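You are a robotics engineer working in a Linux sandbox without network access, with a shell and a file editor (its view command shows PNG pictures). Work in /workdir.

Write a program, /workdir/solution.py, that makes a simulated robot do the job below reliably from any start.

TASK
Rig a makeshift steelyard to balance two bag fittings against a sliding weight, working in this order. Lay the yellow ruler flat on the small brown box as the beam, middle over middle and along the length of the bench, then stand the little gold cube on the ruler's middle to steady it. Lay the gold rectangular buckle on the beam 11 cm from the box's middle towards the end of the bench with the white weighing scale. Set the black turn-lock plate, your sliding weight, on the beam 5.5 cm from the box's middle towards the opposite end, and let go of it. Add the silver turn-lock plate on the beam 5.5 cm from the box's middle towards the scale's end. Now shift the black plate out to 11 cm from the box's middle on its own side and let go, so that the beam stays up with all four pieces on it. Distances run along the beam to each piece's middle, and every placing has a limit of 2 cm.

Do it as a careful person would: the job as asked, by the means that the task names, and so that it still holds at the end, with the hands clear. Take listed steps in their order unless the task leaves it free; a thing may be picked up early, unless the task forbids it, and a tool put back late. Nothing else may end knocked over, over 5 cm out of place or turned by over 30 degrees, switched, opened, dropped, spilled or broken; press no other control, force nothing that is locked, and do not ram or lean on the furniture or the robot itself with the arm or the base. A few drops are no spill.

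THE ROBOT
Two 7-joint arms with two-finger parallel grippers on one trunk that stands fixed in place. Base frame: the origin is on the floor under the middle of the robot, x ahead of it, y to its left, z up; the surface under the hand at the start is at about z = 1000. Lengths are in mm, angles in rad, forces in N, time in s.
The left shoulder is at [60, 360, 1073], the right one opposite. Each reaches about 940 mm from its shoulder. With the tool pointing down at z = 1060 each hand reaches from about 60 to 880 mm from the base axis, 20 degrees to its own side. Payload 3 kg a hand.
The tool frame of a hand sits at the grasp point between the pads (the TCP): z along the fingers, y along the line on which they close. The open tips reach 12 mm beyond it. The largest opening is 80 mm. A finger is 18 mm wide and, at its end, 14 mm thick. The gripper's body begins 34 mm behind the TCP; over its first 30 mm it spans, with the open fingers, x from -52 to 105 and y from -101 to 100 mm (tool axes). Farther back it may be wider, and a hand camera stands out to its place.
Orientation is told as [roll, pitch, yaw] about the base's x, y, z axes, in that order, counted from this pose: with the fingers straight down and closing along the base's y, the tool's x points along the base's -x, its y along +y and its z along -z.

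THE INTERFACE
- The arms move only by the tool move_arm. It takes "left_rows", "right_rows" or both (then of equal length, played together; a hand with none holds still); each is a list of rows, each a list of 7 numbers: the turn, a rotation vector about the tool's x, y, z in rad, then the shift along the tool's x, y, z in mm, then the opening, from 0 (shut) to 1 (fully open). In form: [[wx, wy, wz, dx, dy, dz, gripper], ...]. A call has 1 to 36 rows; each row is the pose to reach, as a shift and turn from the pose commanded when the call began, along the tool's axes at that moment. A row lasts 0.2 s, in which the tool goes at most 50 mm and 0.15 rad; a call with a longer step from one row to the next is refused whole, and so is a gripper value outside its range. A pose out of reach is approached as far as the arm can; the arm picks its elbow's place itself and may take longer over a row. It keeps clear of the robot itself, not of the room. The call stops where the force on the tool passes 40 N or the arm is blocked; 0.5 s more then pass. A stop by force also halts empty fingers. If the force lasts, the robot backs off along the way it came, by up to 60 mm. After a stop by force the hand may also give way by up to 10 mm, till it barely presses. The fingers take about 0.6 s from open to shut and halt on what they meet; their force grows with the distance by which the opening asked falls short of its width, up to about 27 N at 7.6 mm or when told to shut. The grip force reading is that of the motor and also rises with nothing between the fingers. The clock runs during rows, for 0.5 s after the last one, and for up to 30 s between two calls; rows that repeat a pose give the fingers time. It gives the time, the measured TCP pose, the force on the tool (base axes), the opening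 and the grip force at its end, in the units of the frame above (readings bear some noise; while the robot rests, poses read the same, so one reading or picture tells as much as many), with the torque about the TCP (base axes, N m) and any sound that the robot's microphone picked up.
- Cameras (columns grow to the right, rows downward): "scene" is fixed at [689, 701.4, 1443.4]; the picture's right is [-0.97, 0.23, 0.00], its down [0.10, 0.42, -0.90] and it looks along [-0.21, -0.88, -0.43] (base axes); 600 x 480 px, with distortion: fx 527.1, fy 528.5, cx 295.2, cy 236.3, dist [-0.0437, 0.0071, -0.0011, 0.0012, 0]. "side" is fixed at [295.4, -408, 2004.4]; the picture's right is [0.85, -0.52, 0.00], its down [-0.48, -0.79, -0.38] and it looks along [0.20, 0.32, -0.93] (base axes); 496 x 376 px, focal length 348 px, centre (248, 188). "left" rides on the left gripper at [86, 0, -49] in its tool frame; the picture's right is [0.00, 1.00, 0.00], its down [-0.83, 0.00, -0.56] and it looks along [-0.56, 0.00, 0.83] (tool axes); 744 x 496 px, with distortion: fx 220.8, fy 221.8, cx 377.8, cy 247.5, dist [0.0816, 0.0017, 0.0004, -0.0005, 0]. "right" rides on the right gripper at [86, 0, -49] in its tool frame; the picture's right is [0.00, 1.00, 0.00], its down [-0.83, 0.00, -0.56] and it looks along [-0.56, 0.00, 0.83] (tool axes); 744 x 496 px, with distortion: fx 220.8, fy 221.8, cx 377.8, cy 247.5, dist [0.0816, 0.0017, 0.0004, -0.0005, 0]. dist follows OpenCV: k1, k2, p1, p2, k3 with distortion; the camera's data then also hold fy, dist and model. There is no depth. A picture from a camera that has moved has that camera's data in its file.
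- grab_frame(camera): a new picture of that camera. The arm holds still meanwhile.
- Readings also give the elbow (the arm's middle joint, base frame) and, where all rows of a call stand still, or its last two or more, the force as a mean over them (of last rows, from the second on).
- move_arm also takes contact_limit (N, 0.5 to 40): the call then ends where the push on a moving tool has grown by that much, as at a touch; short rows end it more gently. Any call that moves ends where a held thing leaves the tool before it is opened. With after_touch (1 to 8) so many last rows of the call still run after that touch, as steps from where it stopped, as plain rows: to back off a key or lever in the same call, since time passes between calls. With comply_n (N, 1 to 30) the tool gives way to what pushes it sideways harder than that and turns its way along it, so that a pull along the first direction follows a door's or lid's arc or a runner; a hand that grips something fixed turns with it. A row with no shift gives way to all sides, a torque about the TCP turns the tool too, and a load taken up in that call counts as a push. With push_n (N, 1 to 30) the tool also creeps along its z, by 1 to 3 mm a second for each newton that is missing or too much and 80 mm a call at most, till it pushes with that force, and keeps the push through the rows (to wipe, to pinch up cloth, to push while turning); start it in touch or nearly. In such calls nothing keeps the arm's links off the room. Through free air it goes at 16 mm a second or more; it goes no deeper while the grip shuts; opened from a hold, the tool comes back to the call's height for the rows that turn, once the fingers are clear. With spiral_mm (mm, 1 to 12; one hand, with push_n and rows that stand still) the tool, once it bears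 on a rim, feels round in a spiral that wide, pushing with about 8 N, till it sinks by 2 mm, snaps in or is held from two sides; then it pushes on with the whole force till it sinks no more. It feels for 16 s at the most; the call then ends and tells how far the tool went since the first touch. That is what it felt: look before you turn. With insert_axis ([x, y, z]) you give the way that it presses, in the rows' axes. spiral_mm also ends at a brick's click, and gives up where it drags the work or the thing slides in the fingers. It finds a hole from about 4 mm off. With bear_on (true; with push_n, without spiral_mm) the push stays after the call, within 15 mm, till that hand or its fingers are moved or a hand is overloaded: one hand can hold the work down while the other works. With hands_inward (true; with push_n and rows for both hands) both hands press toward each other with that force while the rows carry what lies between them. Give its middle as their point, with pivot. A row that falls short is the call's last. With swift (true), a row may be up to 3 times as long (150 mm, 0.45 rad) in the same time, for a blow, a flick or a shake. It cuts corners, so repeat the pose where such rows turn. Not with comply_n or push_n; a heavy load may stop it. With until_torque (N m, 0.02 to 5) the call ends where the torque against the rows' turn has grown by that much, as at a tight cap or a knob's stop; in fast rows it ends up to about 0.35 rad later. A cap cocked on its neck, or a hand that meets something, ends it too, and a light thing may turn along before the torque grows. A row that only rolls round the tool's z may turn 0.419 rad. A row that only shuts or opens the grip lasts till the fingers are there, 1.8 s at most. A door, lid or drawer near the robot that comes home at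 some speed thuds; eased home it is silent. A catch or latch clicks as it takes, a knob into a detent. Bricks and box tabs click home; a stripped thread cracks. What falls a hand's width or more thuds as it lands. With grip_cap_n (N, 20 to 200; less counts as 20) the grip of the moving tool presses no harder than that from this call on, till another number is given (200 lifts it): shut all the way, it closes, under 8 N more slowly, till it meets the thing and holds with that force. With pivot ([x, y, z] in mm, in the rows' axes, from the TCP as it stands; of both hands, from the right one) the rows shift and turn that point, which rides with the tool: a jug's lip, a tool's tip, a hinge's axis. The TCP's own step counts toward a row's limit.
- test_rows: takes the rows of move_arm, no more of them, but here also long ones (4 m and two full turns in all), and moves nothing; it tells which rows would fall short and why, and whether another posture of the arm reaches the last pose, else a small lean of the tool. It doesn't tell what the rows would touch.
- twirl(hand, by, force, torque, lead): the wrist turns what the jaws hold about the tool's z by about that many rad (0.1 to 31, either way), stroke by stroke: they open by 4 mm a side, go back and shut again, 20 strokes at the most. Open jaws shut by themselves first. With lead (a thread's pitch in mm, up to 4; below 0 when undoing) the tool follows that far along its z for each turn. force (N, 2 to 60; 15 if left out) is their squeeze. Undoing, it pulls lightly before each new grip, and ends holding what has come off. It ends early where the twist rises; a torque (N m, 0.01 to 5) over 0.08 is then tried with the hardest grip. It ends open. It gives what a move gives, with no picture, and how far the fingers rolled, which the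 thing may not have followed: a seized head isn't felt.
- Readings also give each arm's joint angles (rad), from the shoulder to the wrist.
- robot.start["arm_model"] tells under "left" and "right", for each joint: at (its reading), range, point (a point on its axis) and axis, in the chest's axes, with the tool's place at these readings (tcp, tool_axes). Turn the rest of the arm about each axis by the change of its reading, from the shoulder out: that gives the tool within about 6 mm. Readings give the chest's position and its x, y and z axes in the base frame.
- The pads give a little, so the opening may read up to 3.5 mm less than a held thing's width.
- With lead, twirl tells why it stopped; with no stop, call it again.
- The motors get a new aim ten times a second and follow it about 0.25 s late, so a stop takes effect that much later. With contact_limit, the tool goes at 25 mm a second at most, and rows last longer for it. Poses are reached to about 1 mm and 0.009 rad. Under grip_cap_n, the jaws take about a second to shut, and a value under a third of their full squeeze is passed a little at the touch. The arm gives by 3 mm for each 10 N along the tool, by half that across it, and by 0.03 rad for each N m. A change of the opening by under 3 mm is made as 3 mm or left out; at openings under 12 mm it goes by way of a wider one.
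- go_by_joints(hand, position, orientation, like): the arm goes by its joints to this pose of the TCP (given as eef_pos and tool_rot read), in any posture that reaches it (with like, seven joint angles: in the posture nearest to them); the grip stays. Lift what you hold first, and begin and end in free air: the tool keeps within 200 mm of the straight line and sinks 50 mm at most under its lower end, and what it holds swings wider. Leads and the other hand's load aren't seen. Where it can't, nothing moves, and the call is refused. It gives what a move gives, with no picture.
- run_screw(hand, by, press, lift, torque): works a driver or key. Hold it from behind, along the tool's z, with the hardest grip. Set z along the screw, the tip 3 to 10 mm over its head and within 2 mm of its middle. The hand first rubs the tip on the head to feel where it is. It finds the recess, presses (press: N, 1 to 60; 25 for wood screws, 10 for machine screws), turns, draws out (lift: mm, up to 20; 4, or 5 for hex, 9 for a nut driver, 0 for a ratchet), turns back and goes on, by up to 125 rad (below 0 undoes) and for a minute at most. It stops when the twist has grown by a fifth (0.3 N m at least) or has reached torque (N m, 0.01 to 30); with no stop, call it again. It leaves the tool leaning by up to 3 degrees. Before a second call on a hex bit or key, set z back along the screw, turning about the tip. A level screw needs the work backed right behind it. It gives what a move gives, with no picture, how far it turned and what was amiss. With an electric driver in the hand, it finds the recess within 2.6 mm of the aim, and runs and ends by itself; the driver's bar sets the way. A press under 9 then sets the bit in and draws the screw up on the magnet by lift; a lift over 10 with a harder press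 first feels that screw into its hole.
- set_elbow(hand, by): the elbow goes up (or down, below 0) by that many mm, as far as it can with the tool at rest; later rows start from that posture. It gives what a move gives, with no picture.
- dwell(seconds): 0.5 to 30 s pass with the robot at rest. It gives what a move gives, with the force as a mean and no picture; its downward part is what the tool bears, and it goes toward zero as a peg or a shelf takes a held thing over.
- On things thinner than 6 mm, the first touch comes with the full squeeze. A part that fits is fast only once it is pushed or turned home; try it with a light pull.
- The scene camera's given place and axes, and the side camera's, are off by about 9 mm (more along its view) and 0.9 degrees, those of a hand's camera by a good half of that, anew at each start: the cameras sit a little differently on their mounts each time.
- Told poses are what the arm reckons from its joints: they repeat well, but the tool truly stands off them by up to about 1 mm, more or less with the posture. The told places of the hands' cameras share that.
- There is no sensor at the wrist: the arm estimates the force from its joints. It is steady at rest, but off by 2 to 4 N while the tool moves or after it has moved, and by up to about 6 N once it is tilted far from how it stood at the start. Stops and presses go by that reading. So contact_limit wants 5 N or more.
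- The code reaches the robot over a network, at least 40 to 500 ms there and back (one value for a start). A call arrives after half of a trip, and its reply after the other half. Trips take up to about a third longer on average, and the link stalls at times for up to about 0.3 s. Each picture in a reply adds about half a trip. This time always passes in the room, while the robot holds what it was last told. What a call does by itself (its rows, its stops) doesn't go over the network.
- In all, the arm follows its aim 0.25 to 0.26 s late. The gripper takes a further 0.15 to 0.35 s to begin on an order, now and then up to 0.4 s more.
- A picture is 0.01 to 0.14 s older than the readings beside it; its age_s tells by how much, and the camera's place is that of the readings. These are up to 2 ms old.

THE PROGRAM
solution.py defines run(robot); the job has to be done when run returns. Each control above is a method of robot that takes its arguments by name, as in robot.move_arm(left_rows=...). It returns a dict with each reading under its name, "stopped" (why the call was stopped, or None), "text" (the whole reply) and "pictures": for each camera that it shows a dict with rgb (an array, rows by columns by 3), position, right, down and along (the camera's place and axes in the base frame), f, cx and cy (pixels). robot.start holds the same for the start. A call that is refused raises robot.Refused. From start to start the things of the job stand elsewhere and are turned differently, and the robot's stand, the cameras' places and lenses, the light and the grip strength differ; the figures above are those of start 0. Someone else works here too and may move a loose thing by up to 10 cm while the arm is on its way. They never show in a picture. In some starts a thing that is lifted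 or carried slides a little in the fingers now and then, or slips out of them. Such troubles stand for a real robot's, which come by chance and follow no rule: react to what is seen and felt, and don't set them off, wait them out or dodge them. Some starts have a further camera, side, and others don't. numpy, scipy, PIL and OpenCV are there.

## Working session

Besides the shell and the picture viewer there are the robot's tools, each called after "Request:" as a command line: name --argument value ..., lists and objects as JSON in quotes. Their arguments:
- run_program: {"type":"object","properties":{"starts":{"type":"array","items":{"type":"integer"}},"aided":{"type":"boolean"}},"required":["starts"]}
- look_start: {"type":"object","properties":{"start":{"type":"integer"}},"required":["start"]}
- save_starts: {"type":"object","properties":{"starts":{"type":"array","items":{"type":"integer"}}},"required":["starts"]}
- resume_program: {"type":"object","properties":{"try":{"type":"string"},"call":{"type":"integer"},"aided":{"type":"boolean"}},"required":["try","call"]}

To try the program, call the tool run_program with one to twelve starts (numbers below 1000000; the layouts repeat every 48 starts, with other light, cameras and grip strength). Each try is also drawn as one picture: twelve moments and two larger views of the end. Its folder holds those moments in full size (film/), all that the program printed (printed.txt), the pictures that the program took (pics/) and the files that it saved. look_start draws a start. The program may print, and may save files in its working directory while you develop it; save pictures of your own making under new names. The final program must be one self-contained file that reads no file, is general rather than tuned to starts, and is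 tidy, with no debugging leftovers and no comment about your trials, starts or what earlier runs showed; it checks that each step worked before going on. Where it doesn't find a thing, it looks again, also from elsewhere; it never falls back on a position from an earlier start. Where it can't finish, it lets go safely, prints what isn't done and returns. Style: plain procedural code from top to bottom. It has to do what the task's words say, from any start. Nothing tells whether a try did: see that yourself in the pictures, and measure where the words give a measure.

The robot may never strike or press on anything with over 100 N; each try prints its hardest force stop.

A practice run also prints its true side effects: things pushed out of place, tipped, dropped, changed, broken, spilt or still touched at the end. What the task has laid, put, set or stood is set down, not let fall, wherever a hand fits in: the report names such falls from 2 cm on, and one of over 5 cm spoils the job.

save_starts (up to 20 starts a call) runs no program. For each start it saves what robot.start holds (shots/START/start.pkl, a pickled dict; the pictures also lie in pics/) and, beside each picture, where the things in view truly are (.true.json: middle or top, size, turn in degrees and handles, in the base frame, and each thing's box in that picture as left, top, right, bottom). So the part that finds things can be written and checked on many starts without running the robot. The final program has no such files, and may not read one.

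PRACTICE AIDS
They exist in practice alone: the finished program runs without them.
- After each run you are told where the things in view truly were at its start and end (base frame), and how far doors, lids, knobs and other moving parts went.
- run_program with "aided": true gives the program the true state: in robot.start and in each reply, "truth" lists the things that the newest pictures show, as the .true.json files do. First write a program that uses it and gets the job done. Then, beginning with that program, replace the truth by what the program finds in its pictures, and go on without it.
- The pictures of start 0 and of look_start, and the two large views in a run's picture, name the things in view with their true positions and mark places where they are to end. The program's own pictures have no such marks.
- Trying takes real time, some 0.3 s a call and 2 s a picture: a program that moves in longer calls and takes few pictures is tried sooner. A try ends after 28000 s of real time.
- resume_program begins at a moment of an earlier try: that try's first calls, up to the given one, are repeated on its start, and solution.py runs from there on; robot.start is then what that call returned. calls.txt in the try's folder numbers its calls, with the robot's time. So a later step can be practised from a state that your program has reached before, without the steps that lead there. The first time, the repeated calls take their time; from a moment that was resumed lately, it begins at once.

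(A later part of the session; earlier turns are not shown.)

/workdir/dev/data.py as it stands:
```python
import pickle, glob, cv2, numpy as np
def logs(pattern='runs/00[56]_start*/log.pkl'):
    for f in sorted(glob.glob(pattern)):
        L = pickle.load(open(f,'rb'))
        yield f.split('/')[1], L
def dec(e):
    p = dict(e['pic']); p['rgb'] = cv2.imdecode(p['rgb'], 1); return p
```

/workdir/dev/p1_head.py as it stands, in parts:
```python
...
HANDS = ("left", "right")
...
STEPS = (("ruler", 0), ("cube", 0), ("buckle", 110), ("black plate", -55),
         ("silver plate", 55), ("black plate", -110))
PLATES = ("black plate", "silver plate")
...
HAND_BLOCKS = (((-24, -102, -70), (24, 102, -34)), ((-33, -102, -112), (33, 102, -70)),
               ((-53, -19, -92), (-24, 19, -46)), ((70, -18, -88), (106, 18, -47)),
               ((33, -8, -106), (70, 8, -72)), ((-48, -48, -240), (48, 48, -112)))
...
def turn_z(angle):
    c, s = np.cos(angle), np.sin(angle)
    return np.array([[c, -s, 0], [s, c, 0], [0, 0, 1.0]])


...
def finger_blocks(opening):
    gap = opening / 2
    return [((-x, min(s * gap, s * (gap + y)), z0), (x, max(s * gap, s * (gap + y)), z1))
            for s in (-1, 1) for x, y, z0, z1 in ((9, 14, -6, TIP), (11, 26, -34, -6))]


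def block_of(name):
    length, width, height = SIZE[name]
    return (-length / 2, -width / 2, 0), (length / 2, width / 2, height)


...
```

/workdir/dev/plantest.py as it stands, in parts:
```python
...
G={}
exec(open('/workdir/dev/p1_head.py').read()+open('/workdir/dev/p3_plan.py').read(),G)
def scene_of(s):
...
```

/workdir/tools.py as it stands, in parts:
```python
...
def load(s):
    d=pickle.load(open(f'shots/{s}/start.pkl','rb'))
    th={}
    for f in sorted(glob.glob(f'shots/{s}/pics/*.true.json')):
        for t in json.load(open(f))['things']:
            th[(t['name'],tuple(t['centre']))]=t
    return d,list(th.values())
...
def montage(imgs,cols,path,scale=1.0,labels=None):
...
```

View /workdir/v/a.png

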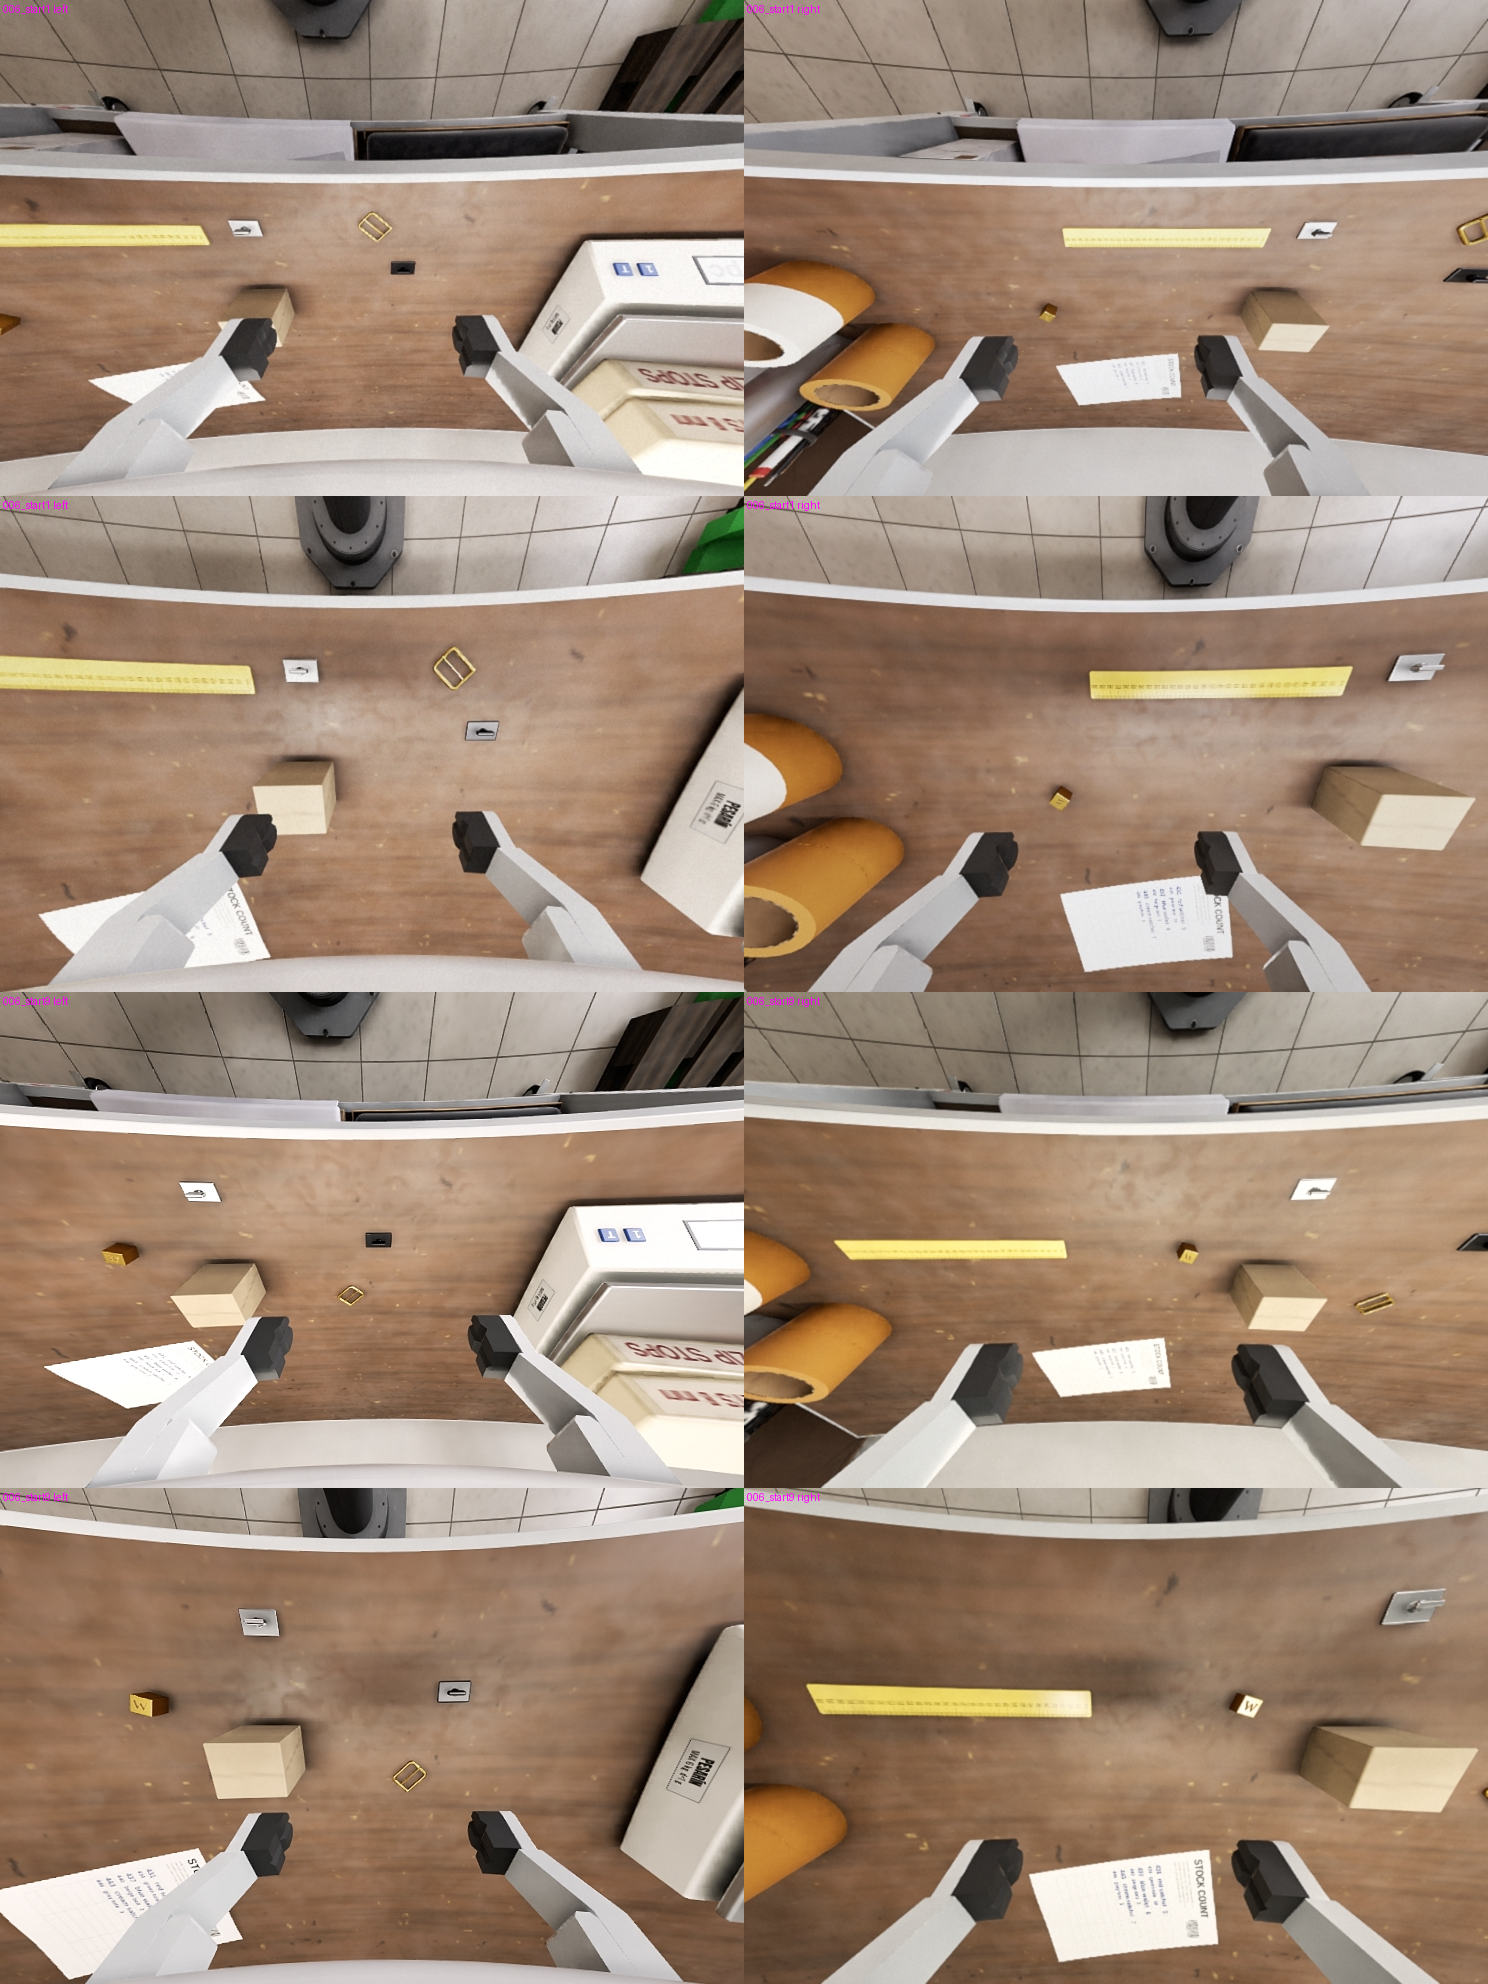

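```bash
cd /workdir && python -c "
import sys; sys.path.insert(0,'dev')
from data import *; from tools import *
ims=[];lab=[]
for n,L in logs():
    if n in ('006_start1',):
        for e in L[4:]:
            if e['tag'] in ('hover','shut','held','after','final') : ims.append(dec(e)['rgb']); lab.append(e['tag']+' '+str(e['name']))
montage(ims,4,'v/a.png',0.62,lab)
"
```

```text
(no output)
```

View /workdir/v/a.png

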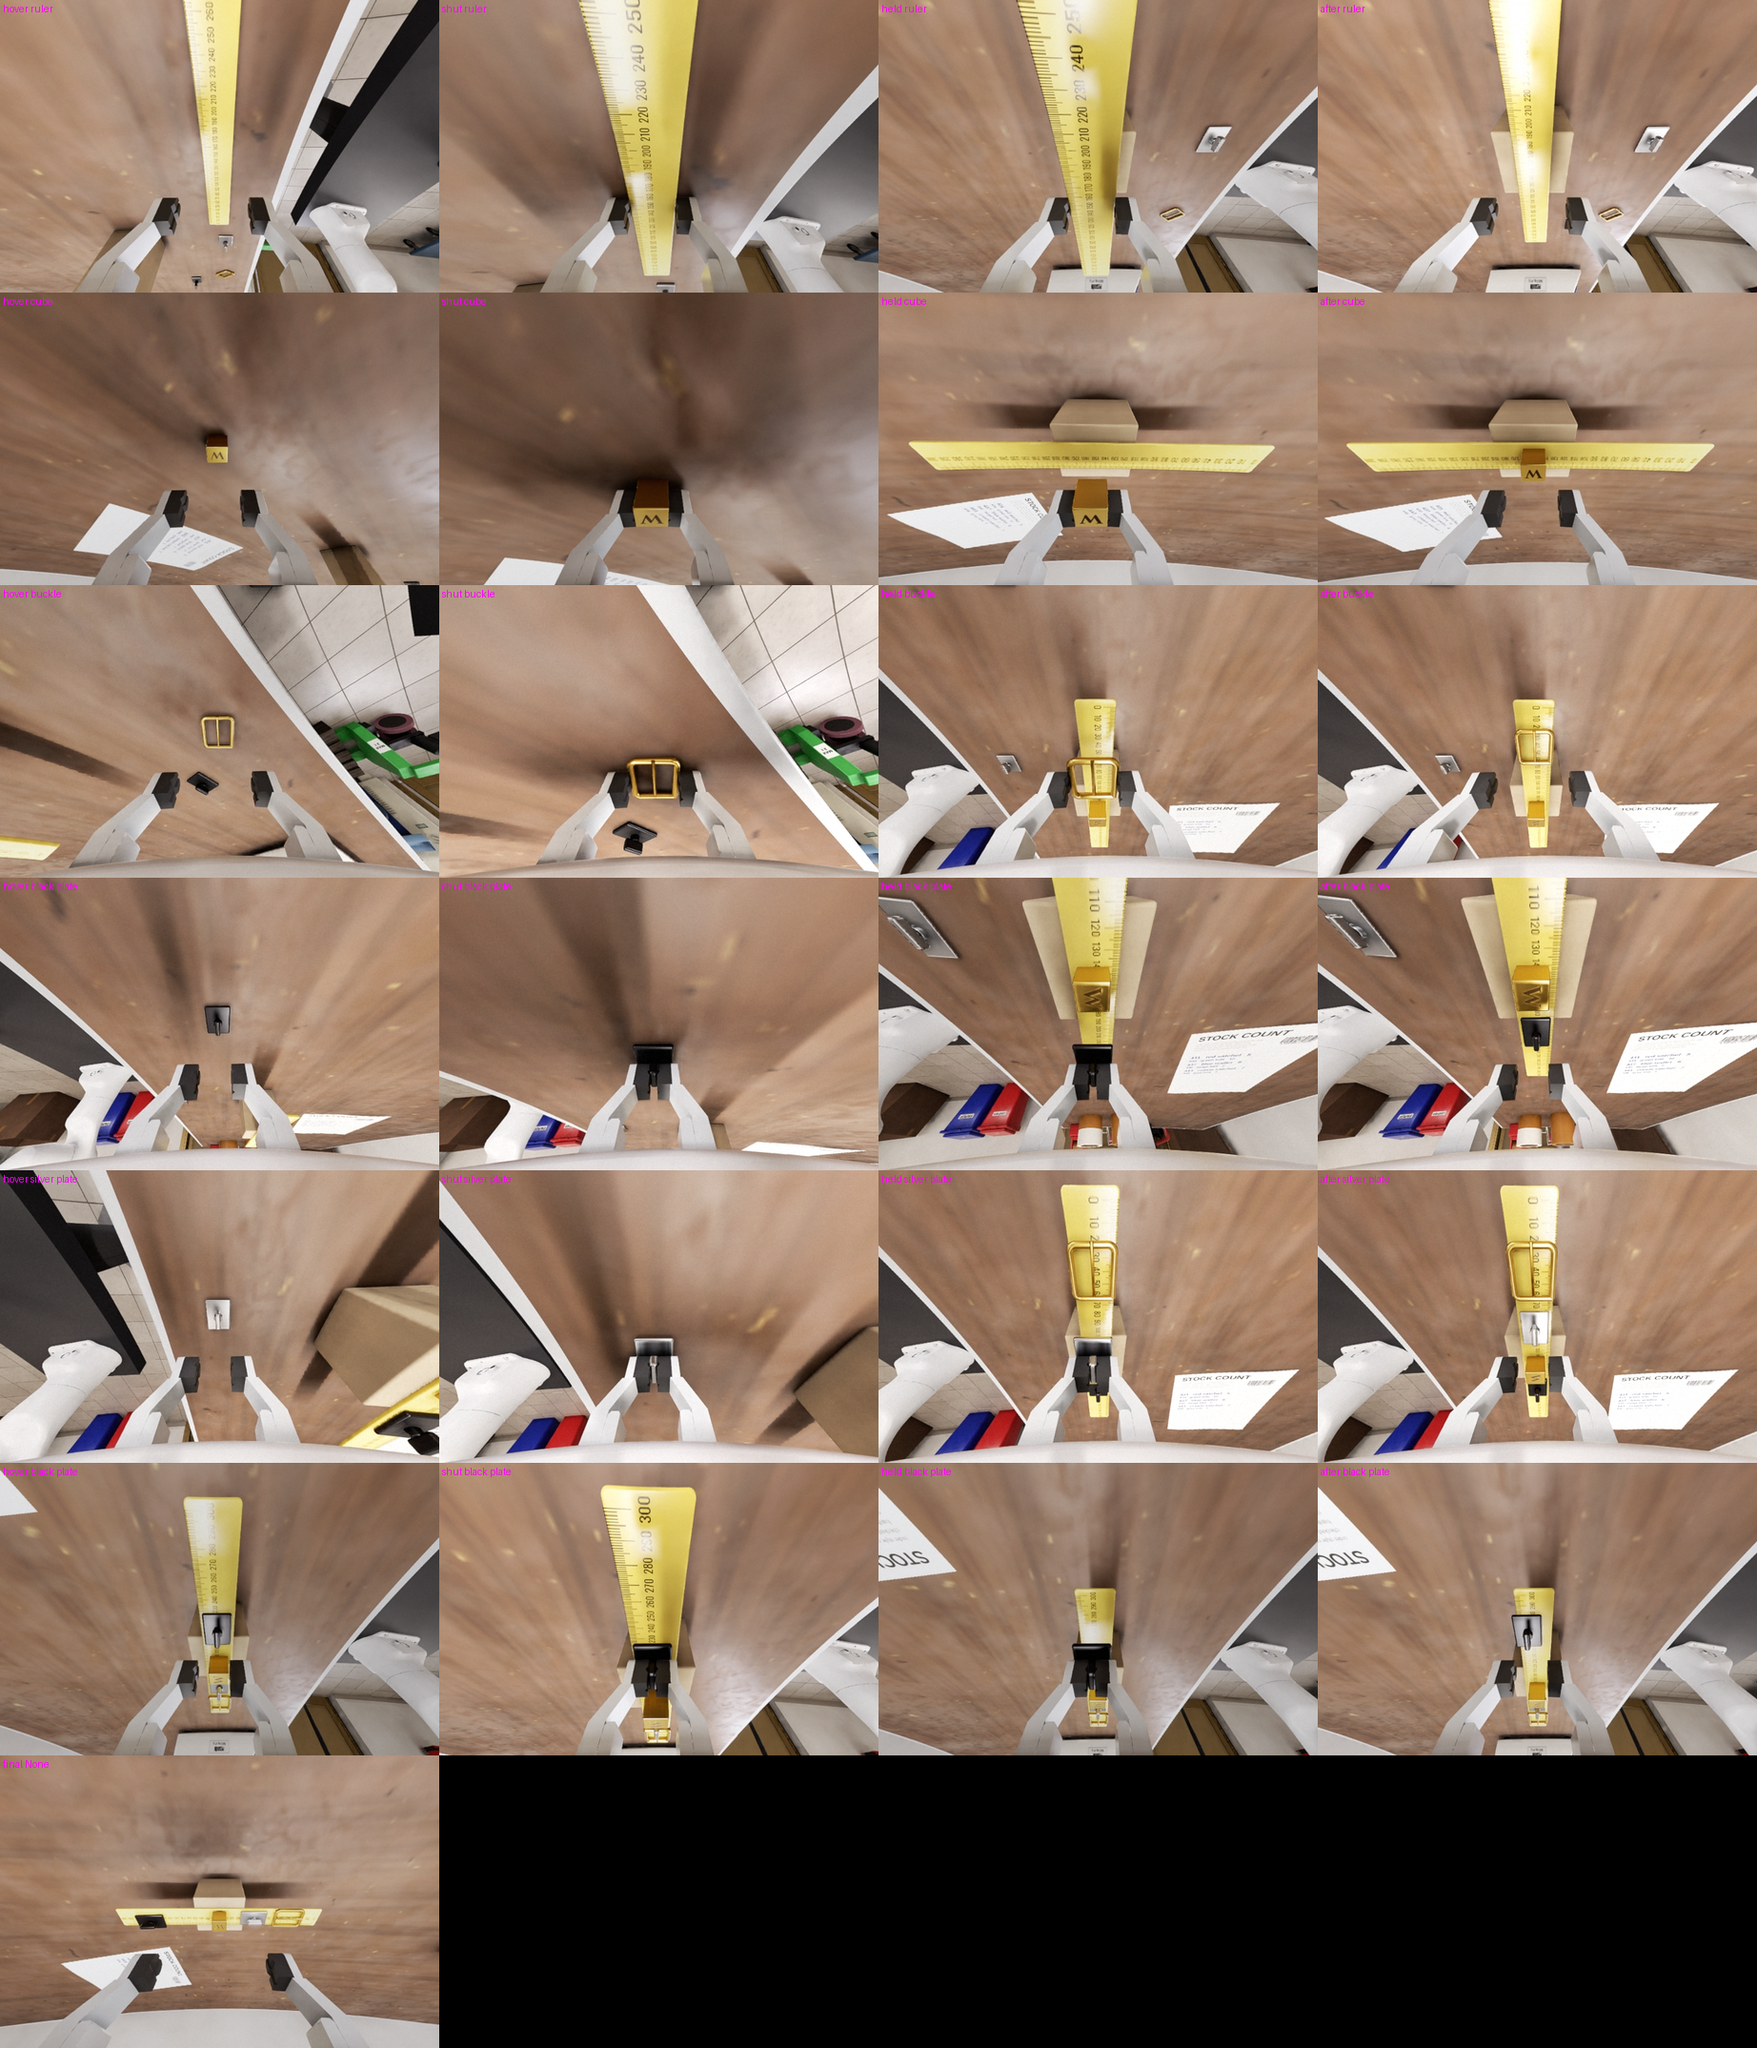

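```bash
cd /workdir && python -c "
import sys; sys.path.insert(0,'dev')
from data import *; from tools import *
ims=[];lab=[]
for n,L in logs():
    if n in ('006_start1','006_start9'):
        for e in L[2:4]: ims.append(dec(e)['rgb'][290:496,130:610]); lab.append(n+' '+e['hand'])
montage(ims,2,'v/a.png',2,lab)
"
```

```text
(no output)
```

View /workdir/v/a.png

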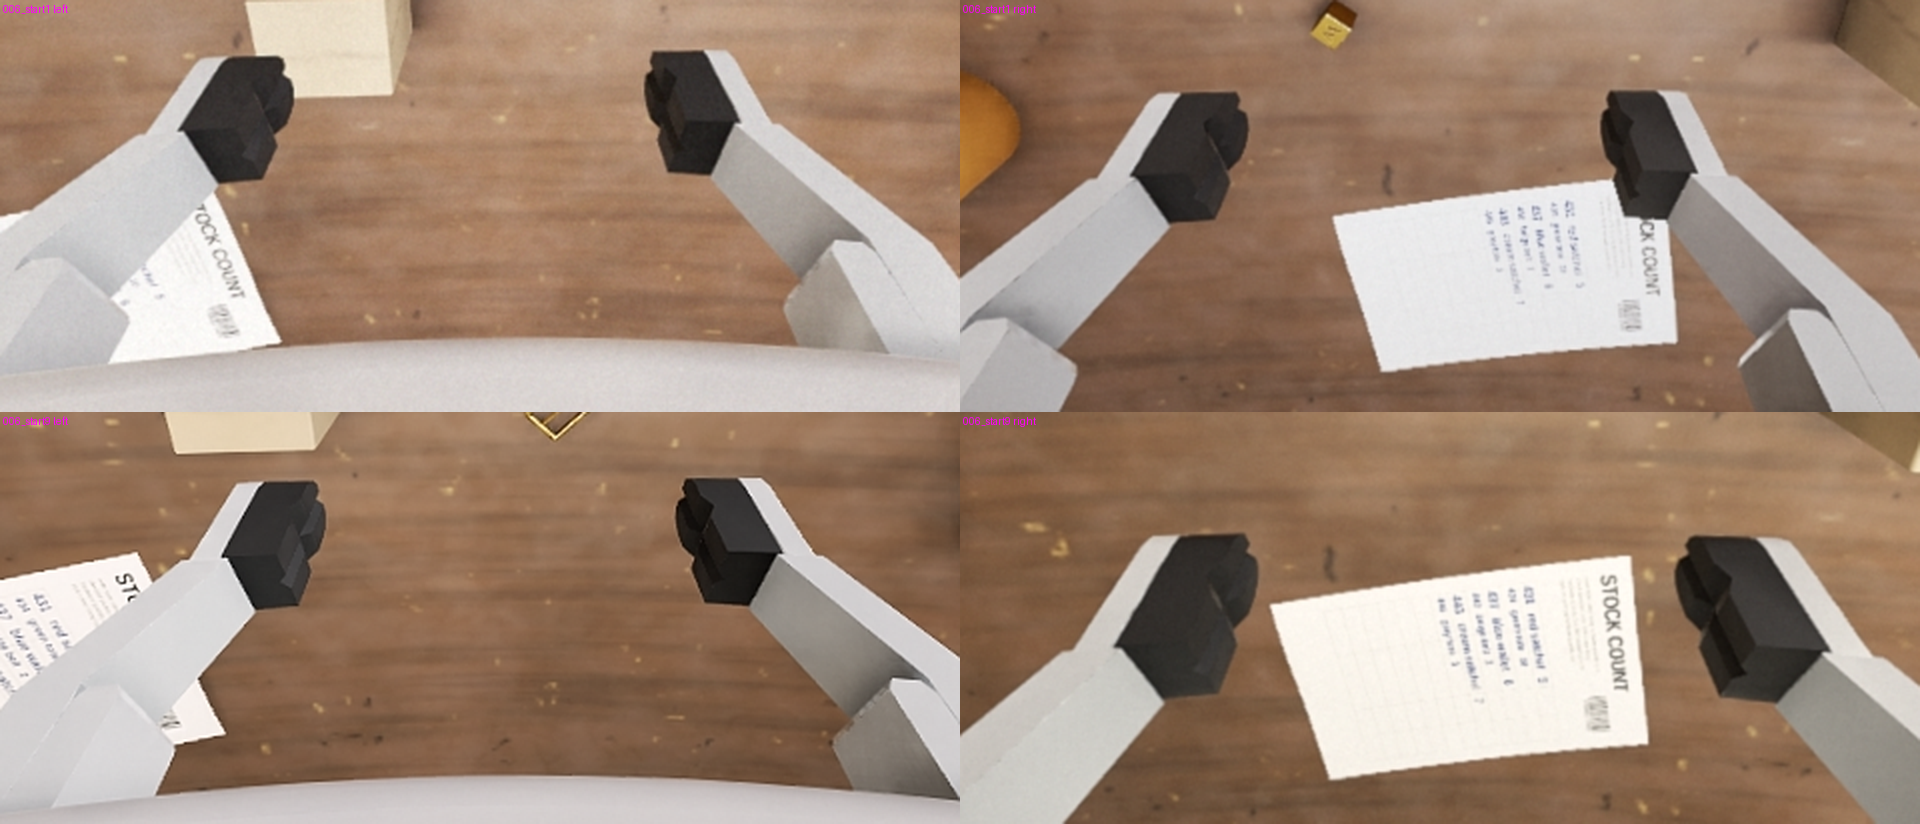

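```bash
cd /workdir && python -c "
import sys; sys.path.insert(0,'dev')
from data import *; from tools import *
for n,L in logs():
    for e in L[2:4]:
        p=dec(e); ax=e['axes']
        print(n,e['hand'],p['rgb'].shape,round(p['f'],1),round(p['fy'],1),p['cx'],p['cy'],np.round(p['dist'],3),((np.array(p['position'])-e['pose'][:3])@ax).round(1),(np.array(p['along'])@ax).round(3), p['model'])
"; python -c "
from tools import *
for s in range(0,40):
    d,_=load(s); print(s,[(round(d['pictures'][h]['f'],1),d['pictures'][h]['rgb'].shape[:2]) for h in ('left','right')],end='; ')
"
```

```text
005_start3 left (496, 744, 3) 220.8 221.8 377.8 247.5 [ 0.082  0.002  0.    -0.     0.   ] [ 86.2   1.1 -49.2] [-0.562 -0.001  0.827] radial
005_start3 right (496, 744, 3) 220.8 221.8 377.8 247.5 [ 0.082  0.002  0.    -0.     0.   ] [ 85.5  -0.1 -48.6] [-0.562 -0.004  0.827] radial
005_start36 left (496, 744, 3) 220.8 221.8 377.8 247.5 [ 0.082  0.002  0.    -0.     0.   ] [ 85.2   0.1 -49.9] [-0.564  0.001  0.826] radial
005_start36 right (496, 744, 3) 220.8 221.8 377.8 247.5 [ 0.082  0.002  0.    -0.     0.   ] [ 86.1  -0.5 -48.4] [-0.564  0.001  0.825] radial
006_start0 left (496, 744, 3) 220.8 221.8 377.8 247.5 [ 0.082  0.002  0.    -0.     0.   ] [ 86.9  -0.9 -49.6] [-0.563 -0.001  0.826] radial
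006_start0 right (496, 744, 3) 220.8 221.8 377.8 247.5 [ 0.082  0.002  0.    -0.     0.   ] [ 87.    0.4 -48.5] [-0.563  0.     0.826] radial
006_start1 left (496, 744, 3) 220.8 221.8 377.8 247.5 [ 0.082  0.002  0.    -0.     0.   ] [ 85.2   0.4 -49.4] [-0.564  0.001  0.826] radial
006_start1 right (496, 744, 3) 220.8 221.8 377.8 247.5 [ 0.082  0.002  0.    -0.     0.   ] [ 85.7  -0.6 -48.1] [-0.563  0.001  0.826] radial
006_start10 left (496, 744, 3) 220.8 221.8 377.8 247.5 [ 0.082  0.002  0.    -0.     0.   ] [ 84.9  -0.4 -49.7] [-0.562 -0.     0.827] radial
006_start10 right (496, 744, 3) 220.8 221.8 377.8 247.5 [ 0.082  0.002  0.    -0.     0.   ] [ 86.5  -0.2 -48. ] [-0.562 -0.001  0.827] radial
006_start11 left (496, 744, 3) 220.8 221.8 377.8 247.5 [ 0.082  0.002  0.    -0.     0.   ] [ 86.2   0.7 -49.4] [-0.563 -0.002  0.827] radial
006_start11 right (496, 744, 3) 220.8 221.8 377.8 247.5 [ 0.082  0.002  0.    -0.     0.   ] [ 85.4  -0.3 -48.5] [-0.564 -0.001  0.826] radial
006_start12 left (496, 744, 3) 220.8 221.8 377.8 247.5 [ 0.082  0.002  0.    -0.     0.   ] [ 86.5   0.7 -49.6] [-0.562  0.001  0.827] radial
006_start12 right (496, 744, 3) 220.8 221.8 377.8 247.5 [ 0.082  0.002  0.    -0.     0.   ] [ 85.8   0.2 -49.6] [-0.562  0.001  0.827] radial
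006_start2 left (496, 744, 3) 220.8 221.8 377.8 247.5 [ 0.082  0.002  0.    -0.     0.   ] [ 85.9   0.4 -48.9] [-0.561 -0.     0.828] radial
006_start2 right (496, 744, 3) 220.8 221.8 377.8 247.5 [ 0.082  0.002  0.    -0.     0.   ] [ 85.5   0.1 -48.8] [-0.563 -0.001  0.827] radial
006_start4 left (496, 744, 3) 220.8 221.8 377.8 247.5 [ 0.082  0.002  0.    -0.     0.   ] [ 87.5  -0.3 -49.8] [-0.562  0.001  0.827] radial
006_start4 right (496, 744, 3) 220.8 221.8 377.8 247.5 [ 0.082  0.002  0.    -0.     0.   ] [ 85.9   0.4 -48.8] [-0.562  0.002  0.827] radial
006_start5 left (496, 744, 3) 220.8 221.8 377.8 247.5 [ 0.082  0.002  0.    -0.     0.   ] [ 87.4   0.7 -48.9] [-0.562 -0.     0.827] radial
006_start5 right (496, 744, 3) 220.8 221.8 377.8 247.5 [ 0.082  0.002  0.    -0.     0.   ] [ 85.2   0.3 -49.2] [-0.563  0.     0.827] radial
006_start6 left (496, 744, 3) 220.8 221.8 377.8 247.5 [ 0.082  0.002  0.    -0.     0.   ] [ 85.9   1.1 -49.9] [-0.563  0.001  0.826] radial
006_start6 right (496, 744, 3) 220.8 221.8 377.8 247.5 [ 0.082  0.002  0.    -0.     0.   ] [ 85.5  -0.8 -48.3] [-0.562  0.001  0.827] radial
006_start7 left (496, 744, 3) 220.8 221.8 377.8 247.5 [ 0.082  0.002  0.    -0.     0.   ] [ 86.6  -1.3 -49.3] [-0.562  0.     0.827] radial
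006_start7 right (496, 744, 3) 220.8 221.8 377.8 247.5 [ 0.082  0.002  0.    -0.     0.   ] [ 86.3   0.7 -48.3] [-0.561 -0.002  0.828] radial
006_start8 left (496, 744, 3) 220.8 221.8 377.8 247.5 [ 0.082  0.002  0.    -0.     0.   ] [ 87.1   0.3 -49.2] [-0.562  0.     0.827] radial
006_start8 right (496, 744, 3) 220.8 221.8 377.8 247.5 [ 0.082  0.002  0.    -0.     0.   ] [ 85.6   0.3 -48.6] [-0.561  0.     0.828] radial
006_start9 left (496, 744, 3) 220.8 221.8 377.8 247.5 [ 0.082  0.002  0.    -0.     0.   ] [ 86.4  -0.7 -49.8] [-0.562 -0.001  0.827] radial
006_start9 right (496, 744, 3) 220.8 221.8 377.8 247.5 [ 0.082  0.002  0.    -0.     0.   ] [ 86.5   0.6 -48. ] [-0.563  0.001  0.827] radial
0 [(220.8, (496, 744)), (220.8, (496, 744))]; 1 [(220.8, (496, 744)), (220.8, (496, 744))]; 2 [(220.8, (496, 744)), (220.8, (496, 744))]; 3 [(220.8, (496, 744)), (220.8, (496, 744))]; 4 [(220.8, (496, 744)), (220.8, (496, 744))]; 5 [(220.8, (496, 744)), (220.8, (496, 744))]; 6 [(220.8, (496, 744)), (220.8, (496, 744))]; 7 [(220.8, (496, 744)), (220.8, (496, 744))]; 8 [(220.8, (496, 744)), (220.8, (496, 744))]; 9 [(220.8, (496, 744)), (220.8, (496, 744))]; 10 [(220.8, (496, 744)), (220.8, (496, 744))]; 11 [(220.8, (496, 744)), (220.8, (496, 744))]; 12 [(220.8, (496, 744)), (220.8, (496, 744))]; 13 [(220.8, (496, 744)), (220.8, (496, 744))]; 14 [(220.8, (496, 744)), (220.8, (496, 744))]; 15 [(220.8, (496, 744)), (220.8, (496, 744))]; 16 [(220.8, (496, 744)), (220.8, (496, 744))]; 17 [(220.8, (496, 744)), (220.8, (496, 744))]; 18 [(220.8, (496, 744)), (220.8, (496, 744))]; 19 [(220.8, (496, 744)), (220.8, (496, 744))]; 20 [(220.8, (496, 744)), (220.8, (496, 744))]; 21 [(220.8, (496, 744)), (220.8, (496, 744))]; 22 [(220.8, (496, 744)), (220.8, (496, 744))]; 23 [(220.8, (496, 744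)), (220.8, (496, 744))]; 24 [(220.8, (496, 744)), (220.8, (496, 744))]; 25 [(220.8, (496, 744)), (220.8, (496, 744))]; 26 [(220.8, (496, 744)), (220.8, (496, 744))]; 27 [(220.8, (496, 744)), (220.8, (496, 744))]; 28 [(220.8, (496, 744)), (220.8, (496, 744))]; 29 [(220.8, (496, 744)), (220.8, (496, 744))]; 30 [(220.8, (496, 744)), (220.8, (496, 744))]; 31 [(220.8, (496, 744)), (220.8, (496, 744))]; 32 [(220.8, (496, 744)), (220.8, (496, 744))]; 33 [(220.8, (496, 744)), (220.8, (496, 744))]; 34 [(220.8, (496, 744)), (220.8, (496, 744))]; 35 [(220.8, (496, 744)), (220.8, (496, 744))]; 36 [(220.8, (496, 744)), (220.8, (496, 744))]; 37 [(220.8, (496, 744)), (220.8, (496, 744))]; 38 [(220.8, (496, 744)), (220.8, (496, 744))]; 39 [(220.8, (496, 744)), (220.8, (496, 744))]; 
```

```bash
cd /workdir && cat > dev/core.py <<'EOF'
import itertools, cv2, numpy as np
from scipy.spatial.transform import Rotation
exec(open('/workdir/dev/p1_head.py').read())

def centred(length, width, low, high, x=0, y=0):
    return (x - length / 2, y - width / 2, low), (x + length / 2, y + width / 2, high)
PLATE = (centred(42, 28, 0, 3), centred(20, 5.5, 8, 17))
SHAPE = {"box": (centred(80, 70, 0, 70),), "ruler": (centred(312, 34, 0, 3),), "cube": (centred(22, 22, 0, 22),),
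         "buckle": tuple(centred(36, 4, 1.5, 3.5, y=y) for y in (-16.3, 16.3)) + tuple(centred(4, 28, 1.5, 3.5, x=x) for x in (-20.3, 20.3)),
         "black plate": PLATE, "silver plate": PLATE}

def edge_model(blocks, spacing):
    rows = []
    for (low, high), axis, *sides in itertools.product(np.array(blocks, float), range(3), (-1, 1), (-1, 1)):
        size = high - low
        along, one, other = np.roll(np.eye(3), -axis, 0) * np.c_[[1, *sides]]
        count = int(min(size[axis] / spacing, 24))
        for part in (np.arange(count) + 0.5) / count - 0.5 if count > 1 else ():
            rows.append([low + size * (0.5 + part * along + (one + other) / 2), along, one, other, [size.min() > 10] * 3])
    return np.array(rows, np.float32).transpose(1, 0, 2)

def edge_field(rgb, blur):
    smooth = cv2.GaussianBlur(rgb.astype(np.float32), (0, 0), blur)
    dx, dy = (cv2.Sobel(smooth, -1, *order, scale=blur / 8) for order in ((1, 0), (0, 1)))
    xx, yy, xy = (dx * dx).sum(2), (dy * dy).sum(2), (dx * dy).sum(2)
    reach = 2 * int(blur + 1) + 1
    peak = cv2.dilate(xx + yy, np.ones((reach, reach), np.uint8)) + NOISE
    return np.dstack([(yy - xx) / peak, -2 * xy / peak])
NOISE = 20

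def make_view(picture):
    lens = np.array([[picture["f"], 0, picture["cx"]], [0, picture.get("fy", picture["f"]), picture["cy"]], [0, 0, 1]])
    dist = np.array(picture.get("dist", [0.0] * 5))
    rgb = picture["rgb"]
    maps = cv2.initUndistortRectifyMap(lens, dist, None, lens, rgb.shape[1::-1], cv2.CV_32FC2)[0]
    return {"rgb": cv2.remap(rgb, maps, None, cv2.INTER_CUBIC, borderMode=cv2.BORDER_REPLICATE),
            "inside": cv2.inRange(maps, (3, 3), (rgb.shape[1] - 4, rgb.shape[0] - 4)) > 0, "lens": lens,
            "origin": np.array(picture["position"], float), "axes": np.array([picture[k] for k in ("right", "down", "along")]).T,
            "fields": {}}

def pixels(view, points):
    p = (points - view["origin"]) @ view["axes"] @ view["lens"].T
    return (p[..., :2] / np.maximum(p[..., 2:], 1e-3)).astype(np.float32)

def sample(image, spots):
    return cv2.remap(image, spots, None, cv2.INTER_LINEAR)

def match(view, model, points, turns, blur, detail=False):
    if blur not in view["fields"]:
        view["fields"][blur] = np.dstack([edge_field(view["rgb"], blur), np.ones(view["inside"].shape)]).astype(np.float32) * view["inside"][..., None]
    spots, ways, one, other, crease = model
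    eye = np.einsum("nij,ni->nj", turns, view["origin"] - points).astype(np.float32)
    lens = (view["lens"] @ view["axes"].T @ turns).astype(np.float32)
    p, d = lens @ spots.T - lens @ eye[:, :, None], lens @ ways.T
    depth = np.maximum(p[:, 2], 1e-3)
    u, v = p[:, 0] / depth, p[:, 1] / depth
    du, dv = d[:, 0] - u * d[:, 2], d[:, 1] - v * d[:, 2]
    first, second = (eye @ normal.T > (spots * normal).sum(1) for normal in (one, other))
    shown = (first ^ second) | (first & second & (crease[:, 0] > 0))
    field = cv2.remap(view["fields"][blur], u, v, cv2.INTER_LINEAR)
    fit = (field[..., 0] * (du * du - dv * dv) + field[..., 1] * 2 * du * dv) / (du * du + dv * dv + 1e-6)
    seen = shown * field[..., 2]
    if detail: return u[0], v[0], seen[0], fit[0]
    return (fit * seen).sum(1) / (seen.sum(1) + 1e-3), seen.sum(1) / shown.sum(1)

def in_sight(view, points, solids):
    free = np.ones(len(points), bool)
    for origin, axes, (low, high) in solids:
        eye = (view["origin"] - origin) @ axes
        ray = (points - view["origin"]) @ axes + 1e-9
        a, b = (low - eye) / ray, (high - eye) / ray
        enter, leave = np.minimum(a, b).max(1), np.maximum(a, b).min(1)
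        free &= ~((enter < leave) & (enter < 0.995) & (leave > 0))
    return free
EOF
cat > dev/mounts.py <<'EOF'
import sys; sys.path.insert(0,'dev')
from core import *; from data import *
from scipy.optimize import minimize
MOD={n:edge_model(b,3) for n,b in SHAPE.items()}
out={}
for run,L in logs():
  for hand in HANDS:
    items=[]
    for e in L:
        if e['hand']!=hand or e['tag'] not in ('survey','hover','after','final'): continue
        v=make_view(dec(e)); T=e['truth']
        sol=[(e['pose'][:3],e['axes'],np.array(b)+[[-8]*3,[8]*3]) for b in finger_blocks(e['width'])+list(HAND_BLOCKS[:2])]
        for n,t in T.items():
            if t[4]>1 or n=='buckle': continue
            R=turn_z(t[3]); m=MOD[n]
            others=[(o[:3],turn_z(o[3]),np.array(block_of(k))) for k,o in T.items() if k!=n]
            keep=in_sight(v,m[0]@R.T+t[:3],sol+others)&(np.linalg.norm(m[0]@R.T+t[:3]-v['origin'],axis=1)<380)
            if keep.sum()>10: items.append((v,v['origin'].copy(),v['axes'].copy(),m[:,keep],t[None,:3],R[None]))
    def cost(x,blur):
        s=0;w=0;R=Rotation.from_rotvec(x[3:]/200).as_matrix()
        for v,o,a,m,p,r in items:
            v['origin']=o+a@x[:3]; v['axes']=a@R
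            _,_,seen,fit=match(v,m,p,r,blur,True); s+=(seen*fit).sum(); w+=seen.sum()
        return -s/w
    x=np.zeros(6)
    for blur,st in ((6,5),(3,3),(1.5,1.5),(0.8,0.7)):
        r=minimize(cost,x,args=(blur,),method='Nelder-Mead',options=dict(initial_simplex=np.vstack([x,x+st*np.eye(6)]),xatol=st/15,fatol=1e-3,maxfev=300)); x=r.x
    print(run,hand,len(items),x[:3].round(1),np.degrees(x[3:]/200).round(2),round(r.fun,3),flush=True)
    out[run,hand]=x
pickle.dump(out,open('dev/mounts.pkl','wb'))
EOF
time python dev/mounts.py
```

```text
005_start3 left 37 [-0.9 -3.4 -1.3] [-0.03 -0.44  0.1 ] -0.498
005_start3 right 31 [ 3.3 -4.8 -5.5] [ 0.55  0.24 -0.7 ] -0.546
005_start36 left 56 [-1.1 -2.3 -1.8] [0.25 0.22 0.35] -0.508
005_start36 right 6 [  1.4   0.2 -11.4] [0.37 0.37 0.26] -0.603
006_start0 left 38 [-0.9 -2.7  8. ] [ 0.33 -0.12  0.13] -0.397
006_start0 right 31 [-4.   3.2 -4.3] [-0.14 -0.28 -0.27] -0.566
006_start1 left 31 [ 4.2  3.5 -2. ] [0.4  0.56 1.04] -0.437
006_start1 right 30 [ 6.4 -5.2 -4. ] [-0.2   0.25  0.11] -0.534
006_start10 left 32 [-2.   4.5  0.3] [-0.05  0.39  0.62] -0.423
006_start10 right 49 [ 1.9 -2.8 -1.6] [-0.43  0.46  0.34] -0.444
006_start11 left 53 [-2.7  5.2  3.3] [0.16 0.68 0.07] -0.49
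006_start11 right 16 [0.3 6.5 2.4] [ 0.69 -0.08 -0.07] -0.559
006_start12 left 6 [ 5.9  3.7 -6.1] [ 0.56 -0.37  0.37] -0.538
006_start12 right 15 [-0.9  1.7  2.9] [-0.2   0.12 -0.19] -0.6
006_start2 left 23 [ 1.   1.3 -4. ] [-0.22  0.04 -0.3 ] -0.539
006_start2 right 56 [ 0.7  5.  -3.9] [ 0.28  0.04 -0.18] -0.528
006_start4 left 31 [ 1.2 -1.8 -4.2] [-0.2   0.28 -0.04] -0.46
006_start4 right 31 [-0.5  0.6  6.8] [ 0.37 -0.07  0.29] -0.525
006_start5 left 52 [ 3.  -0.4  3.2] [ 0.2  -0.6   0.35] -0.435
006_start5 right 25 [ 2.5 -2.6  2.3] [ 0.04 -0.54 -0.12] -0.523
006_start6 left 5 [ -2.6   1.3 -12.3] [1.39 0.02 0.27] -0.568
006_start6 right 10 [ 0.9 -2.   5.2] [ 0.23  0.2  -0.32] -0.752
006_start7 left 14 [-5.   2.9 -1.5] [-0.2   0.42 -0.82] -0.524
006_start7 right 60 [-3.  -2.7 -2.8] [ 0.11  0.09 -0.06] -0.508
006_start8 left 42 [ 3.7 -4.2 -4.1] [ 0.29 -0.77 -0.53] -0.495
006_start8 right 15 [-2.6 -0.6  2.7] [ 0.06 -0.25 -0.08] -0.532
006_start9 left 18 [ 1.8  2.  -4. ] [ 1.1  -0.16  0.78] -0.532
006_start9 right 77 [-2.1 -3.  11.7] [ 0.7  -0.09  0.04] -0.455
real	0m56.719s
user	0m56.293s
sys	0m1.932s
```

```bash
cd /workdir && cat > dev/pads.py <<'EOF'
import sys; sys.path.insert(0,'dev')
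from core import *; from data import *; from tools import montage
M=pickle.load(open('dev/mounts.pkl','rb'))
acc={h:[] for h in HANDS}
for run,L in logs():
    for e in L[:4]:
        v=make_view(dec(e)); x=M[run,e['hand']]
        # tool pose as implied by the told camera
        o,a=v['origin'],v['axes']
        v['origin']=o+a@x[:3]; v['axes']=a@Rotation.from_rotvec(x[3:]/200).as_matrix()
        y,z=np.meshgrid(np.arange(-80,80,0.1),np.arange(20,-50,-0.1))
        P=np.dstack([np.full_like(y,9),y,z])@e['axes'].T+e['pose'][:3]
        acc[e['hand']].append(sample(v['rgb'],pixels(v,P)).astype(float))
ims=[]
for h in HANDS:
    im=np.median(acc[h],0).astype(np.uint8)
    for t in range(-80,80,10): im[:, (t+80)*10]=(0,255,0) if t else (255,0,0)
    for t in range(20,-50,-10): im[(20-t)*10]=(0,255,0) if t else (255,0,0)
    ims.append(im)
montage(ims,1,'v/a.png')
EOF
python dev/pads.py
```

```text
(no output)
```

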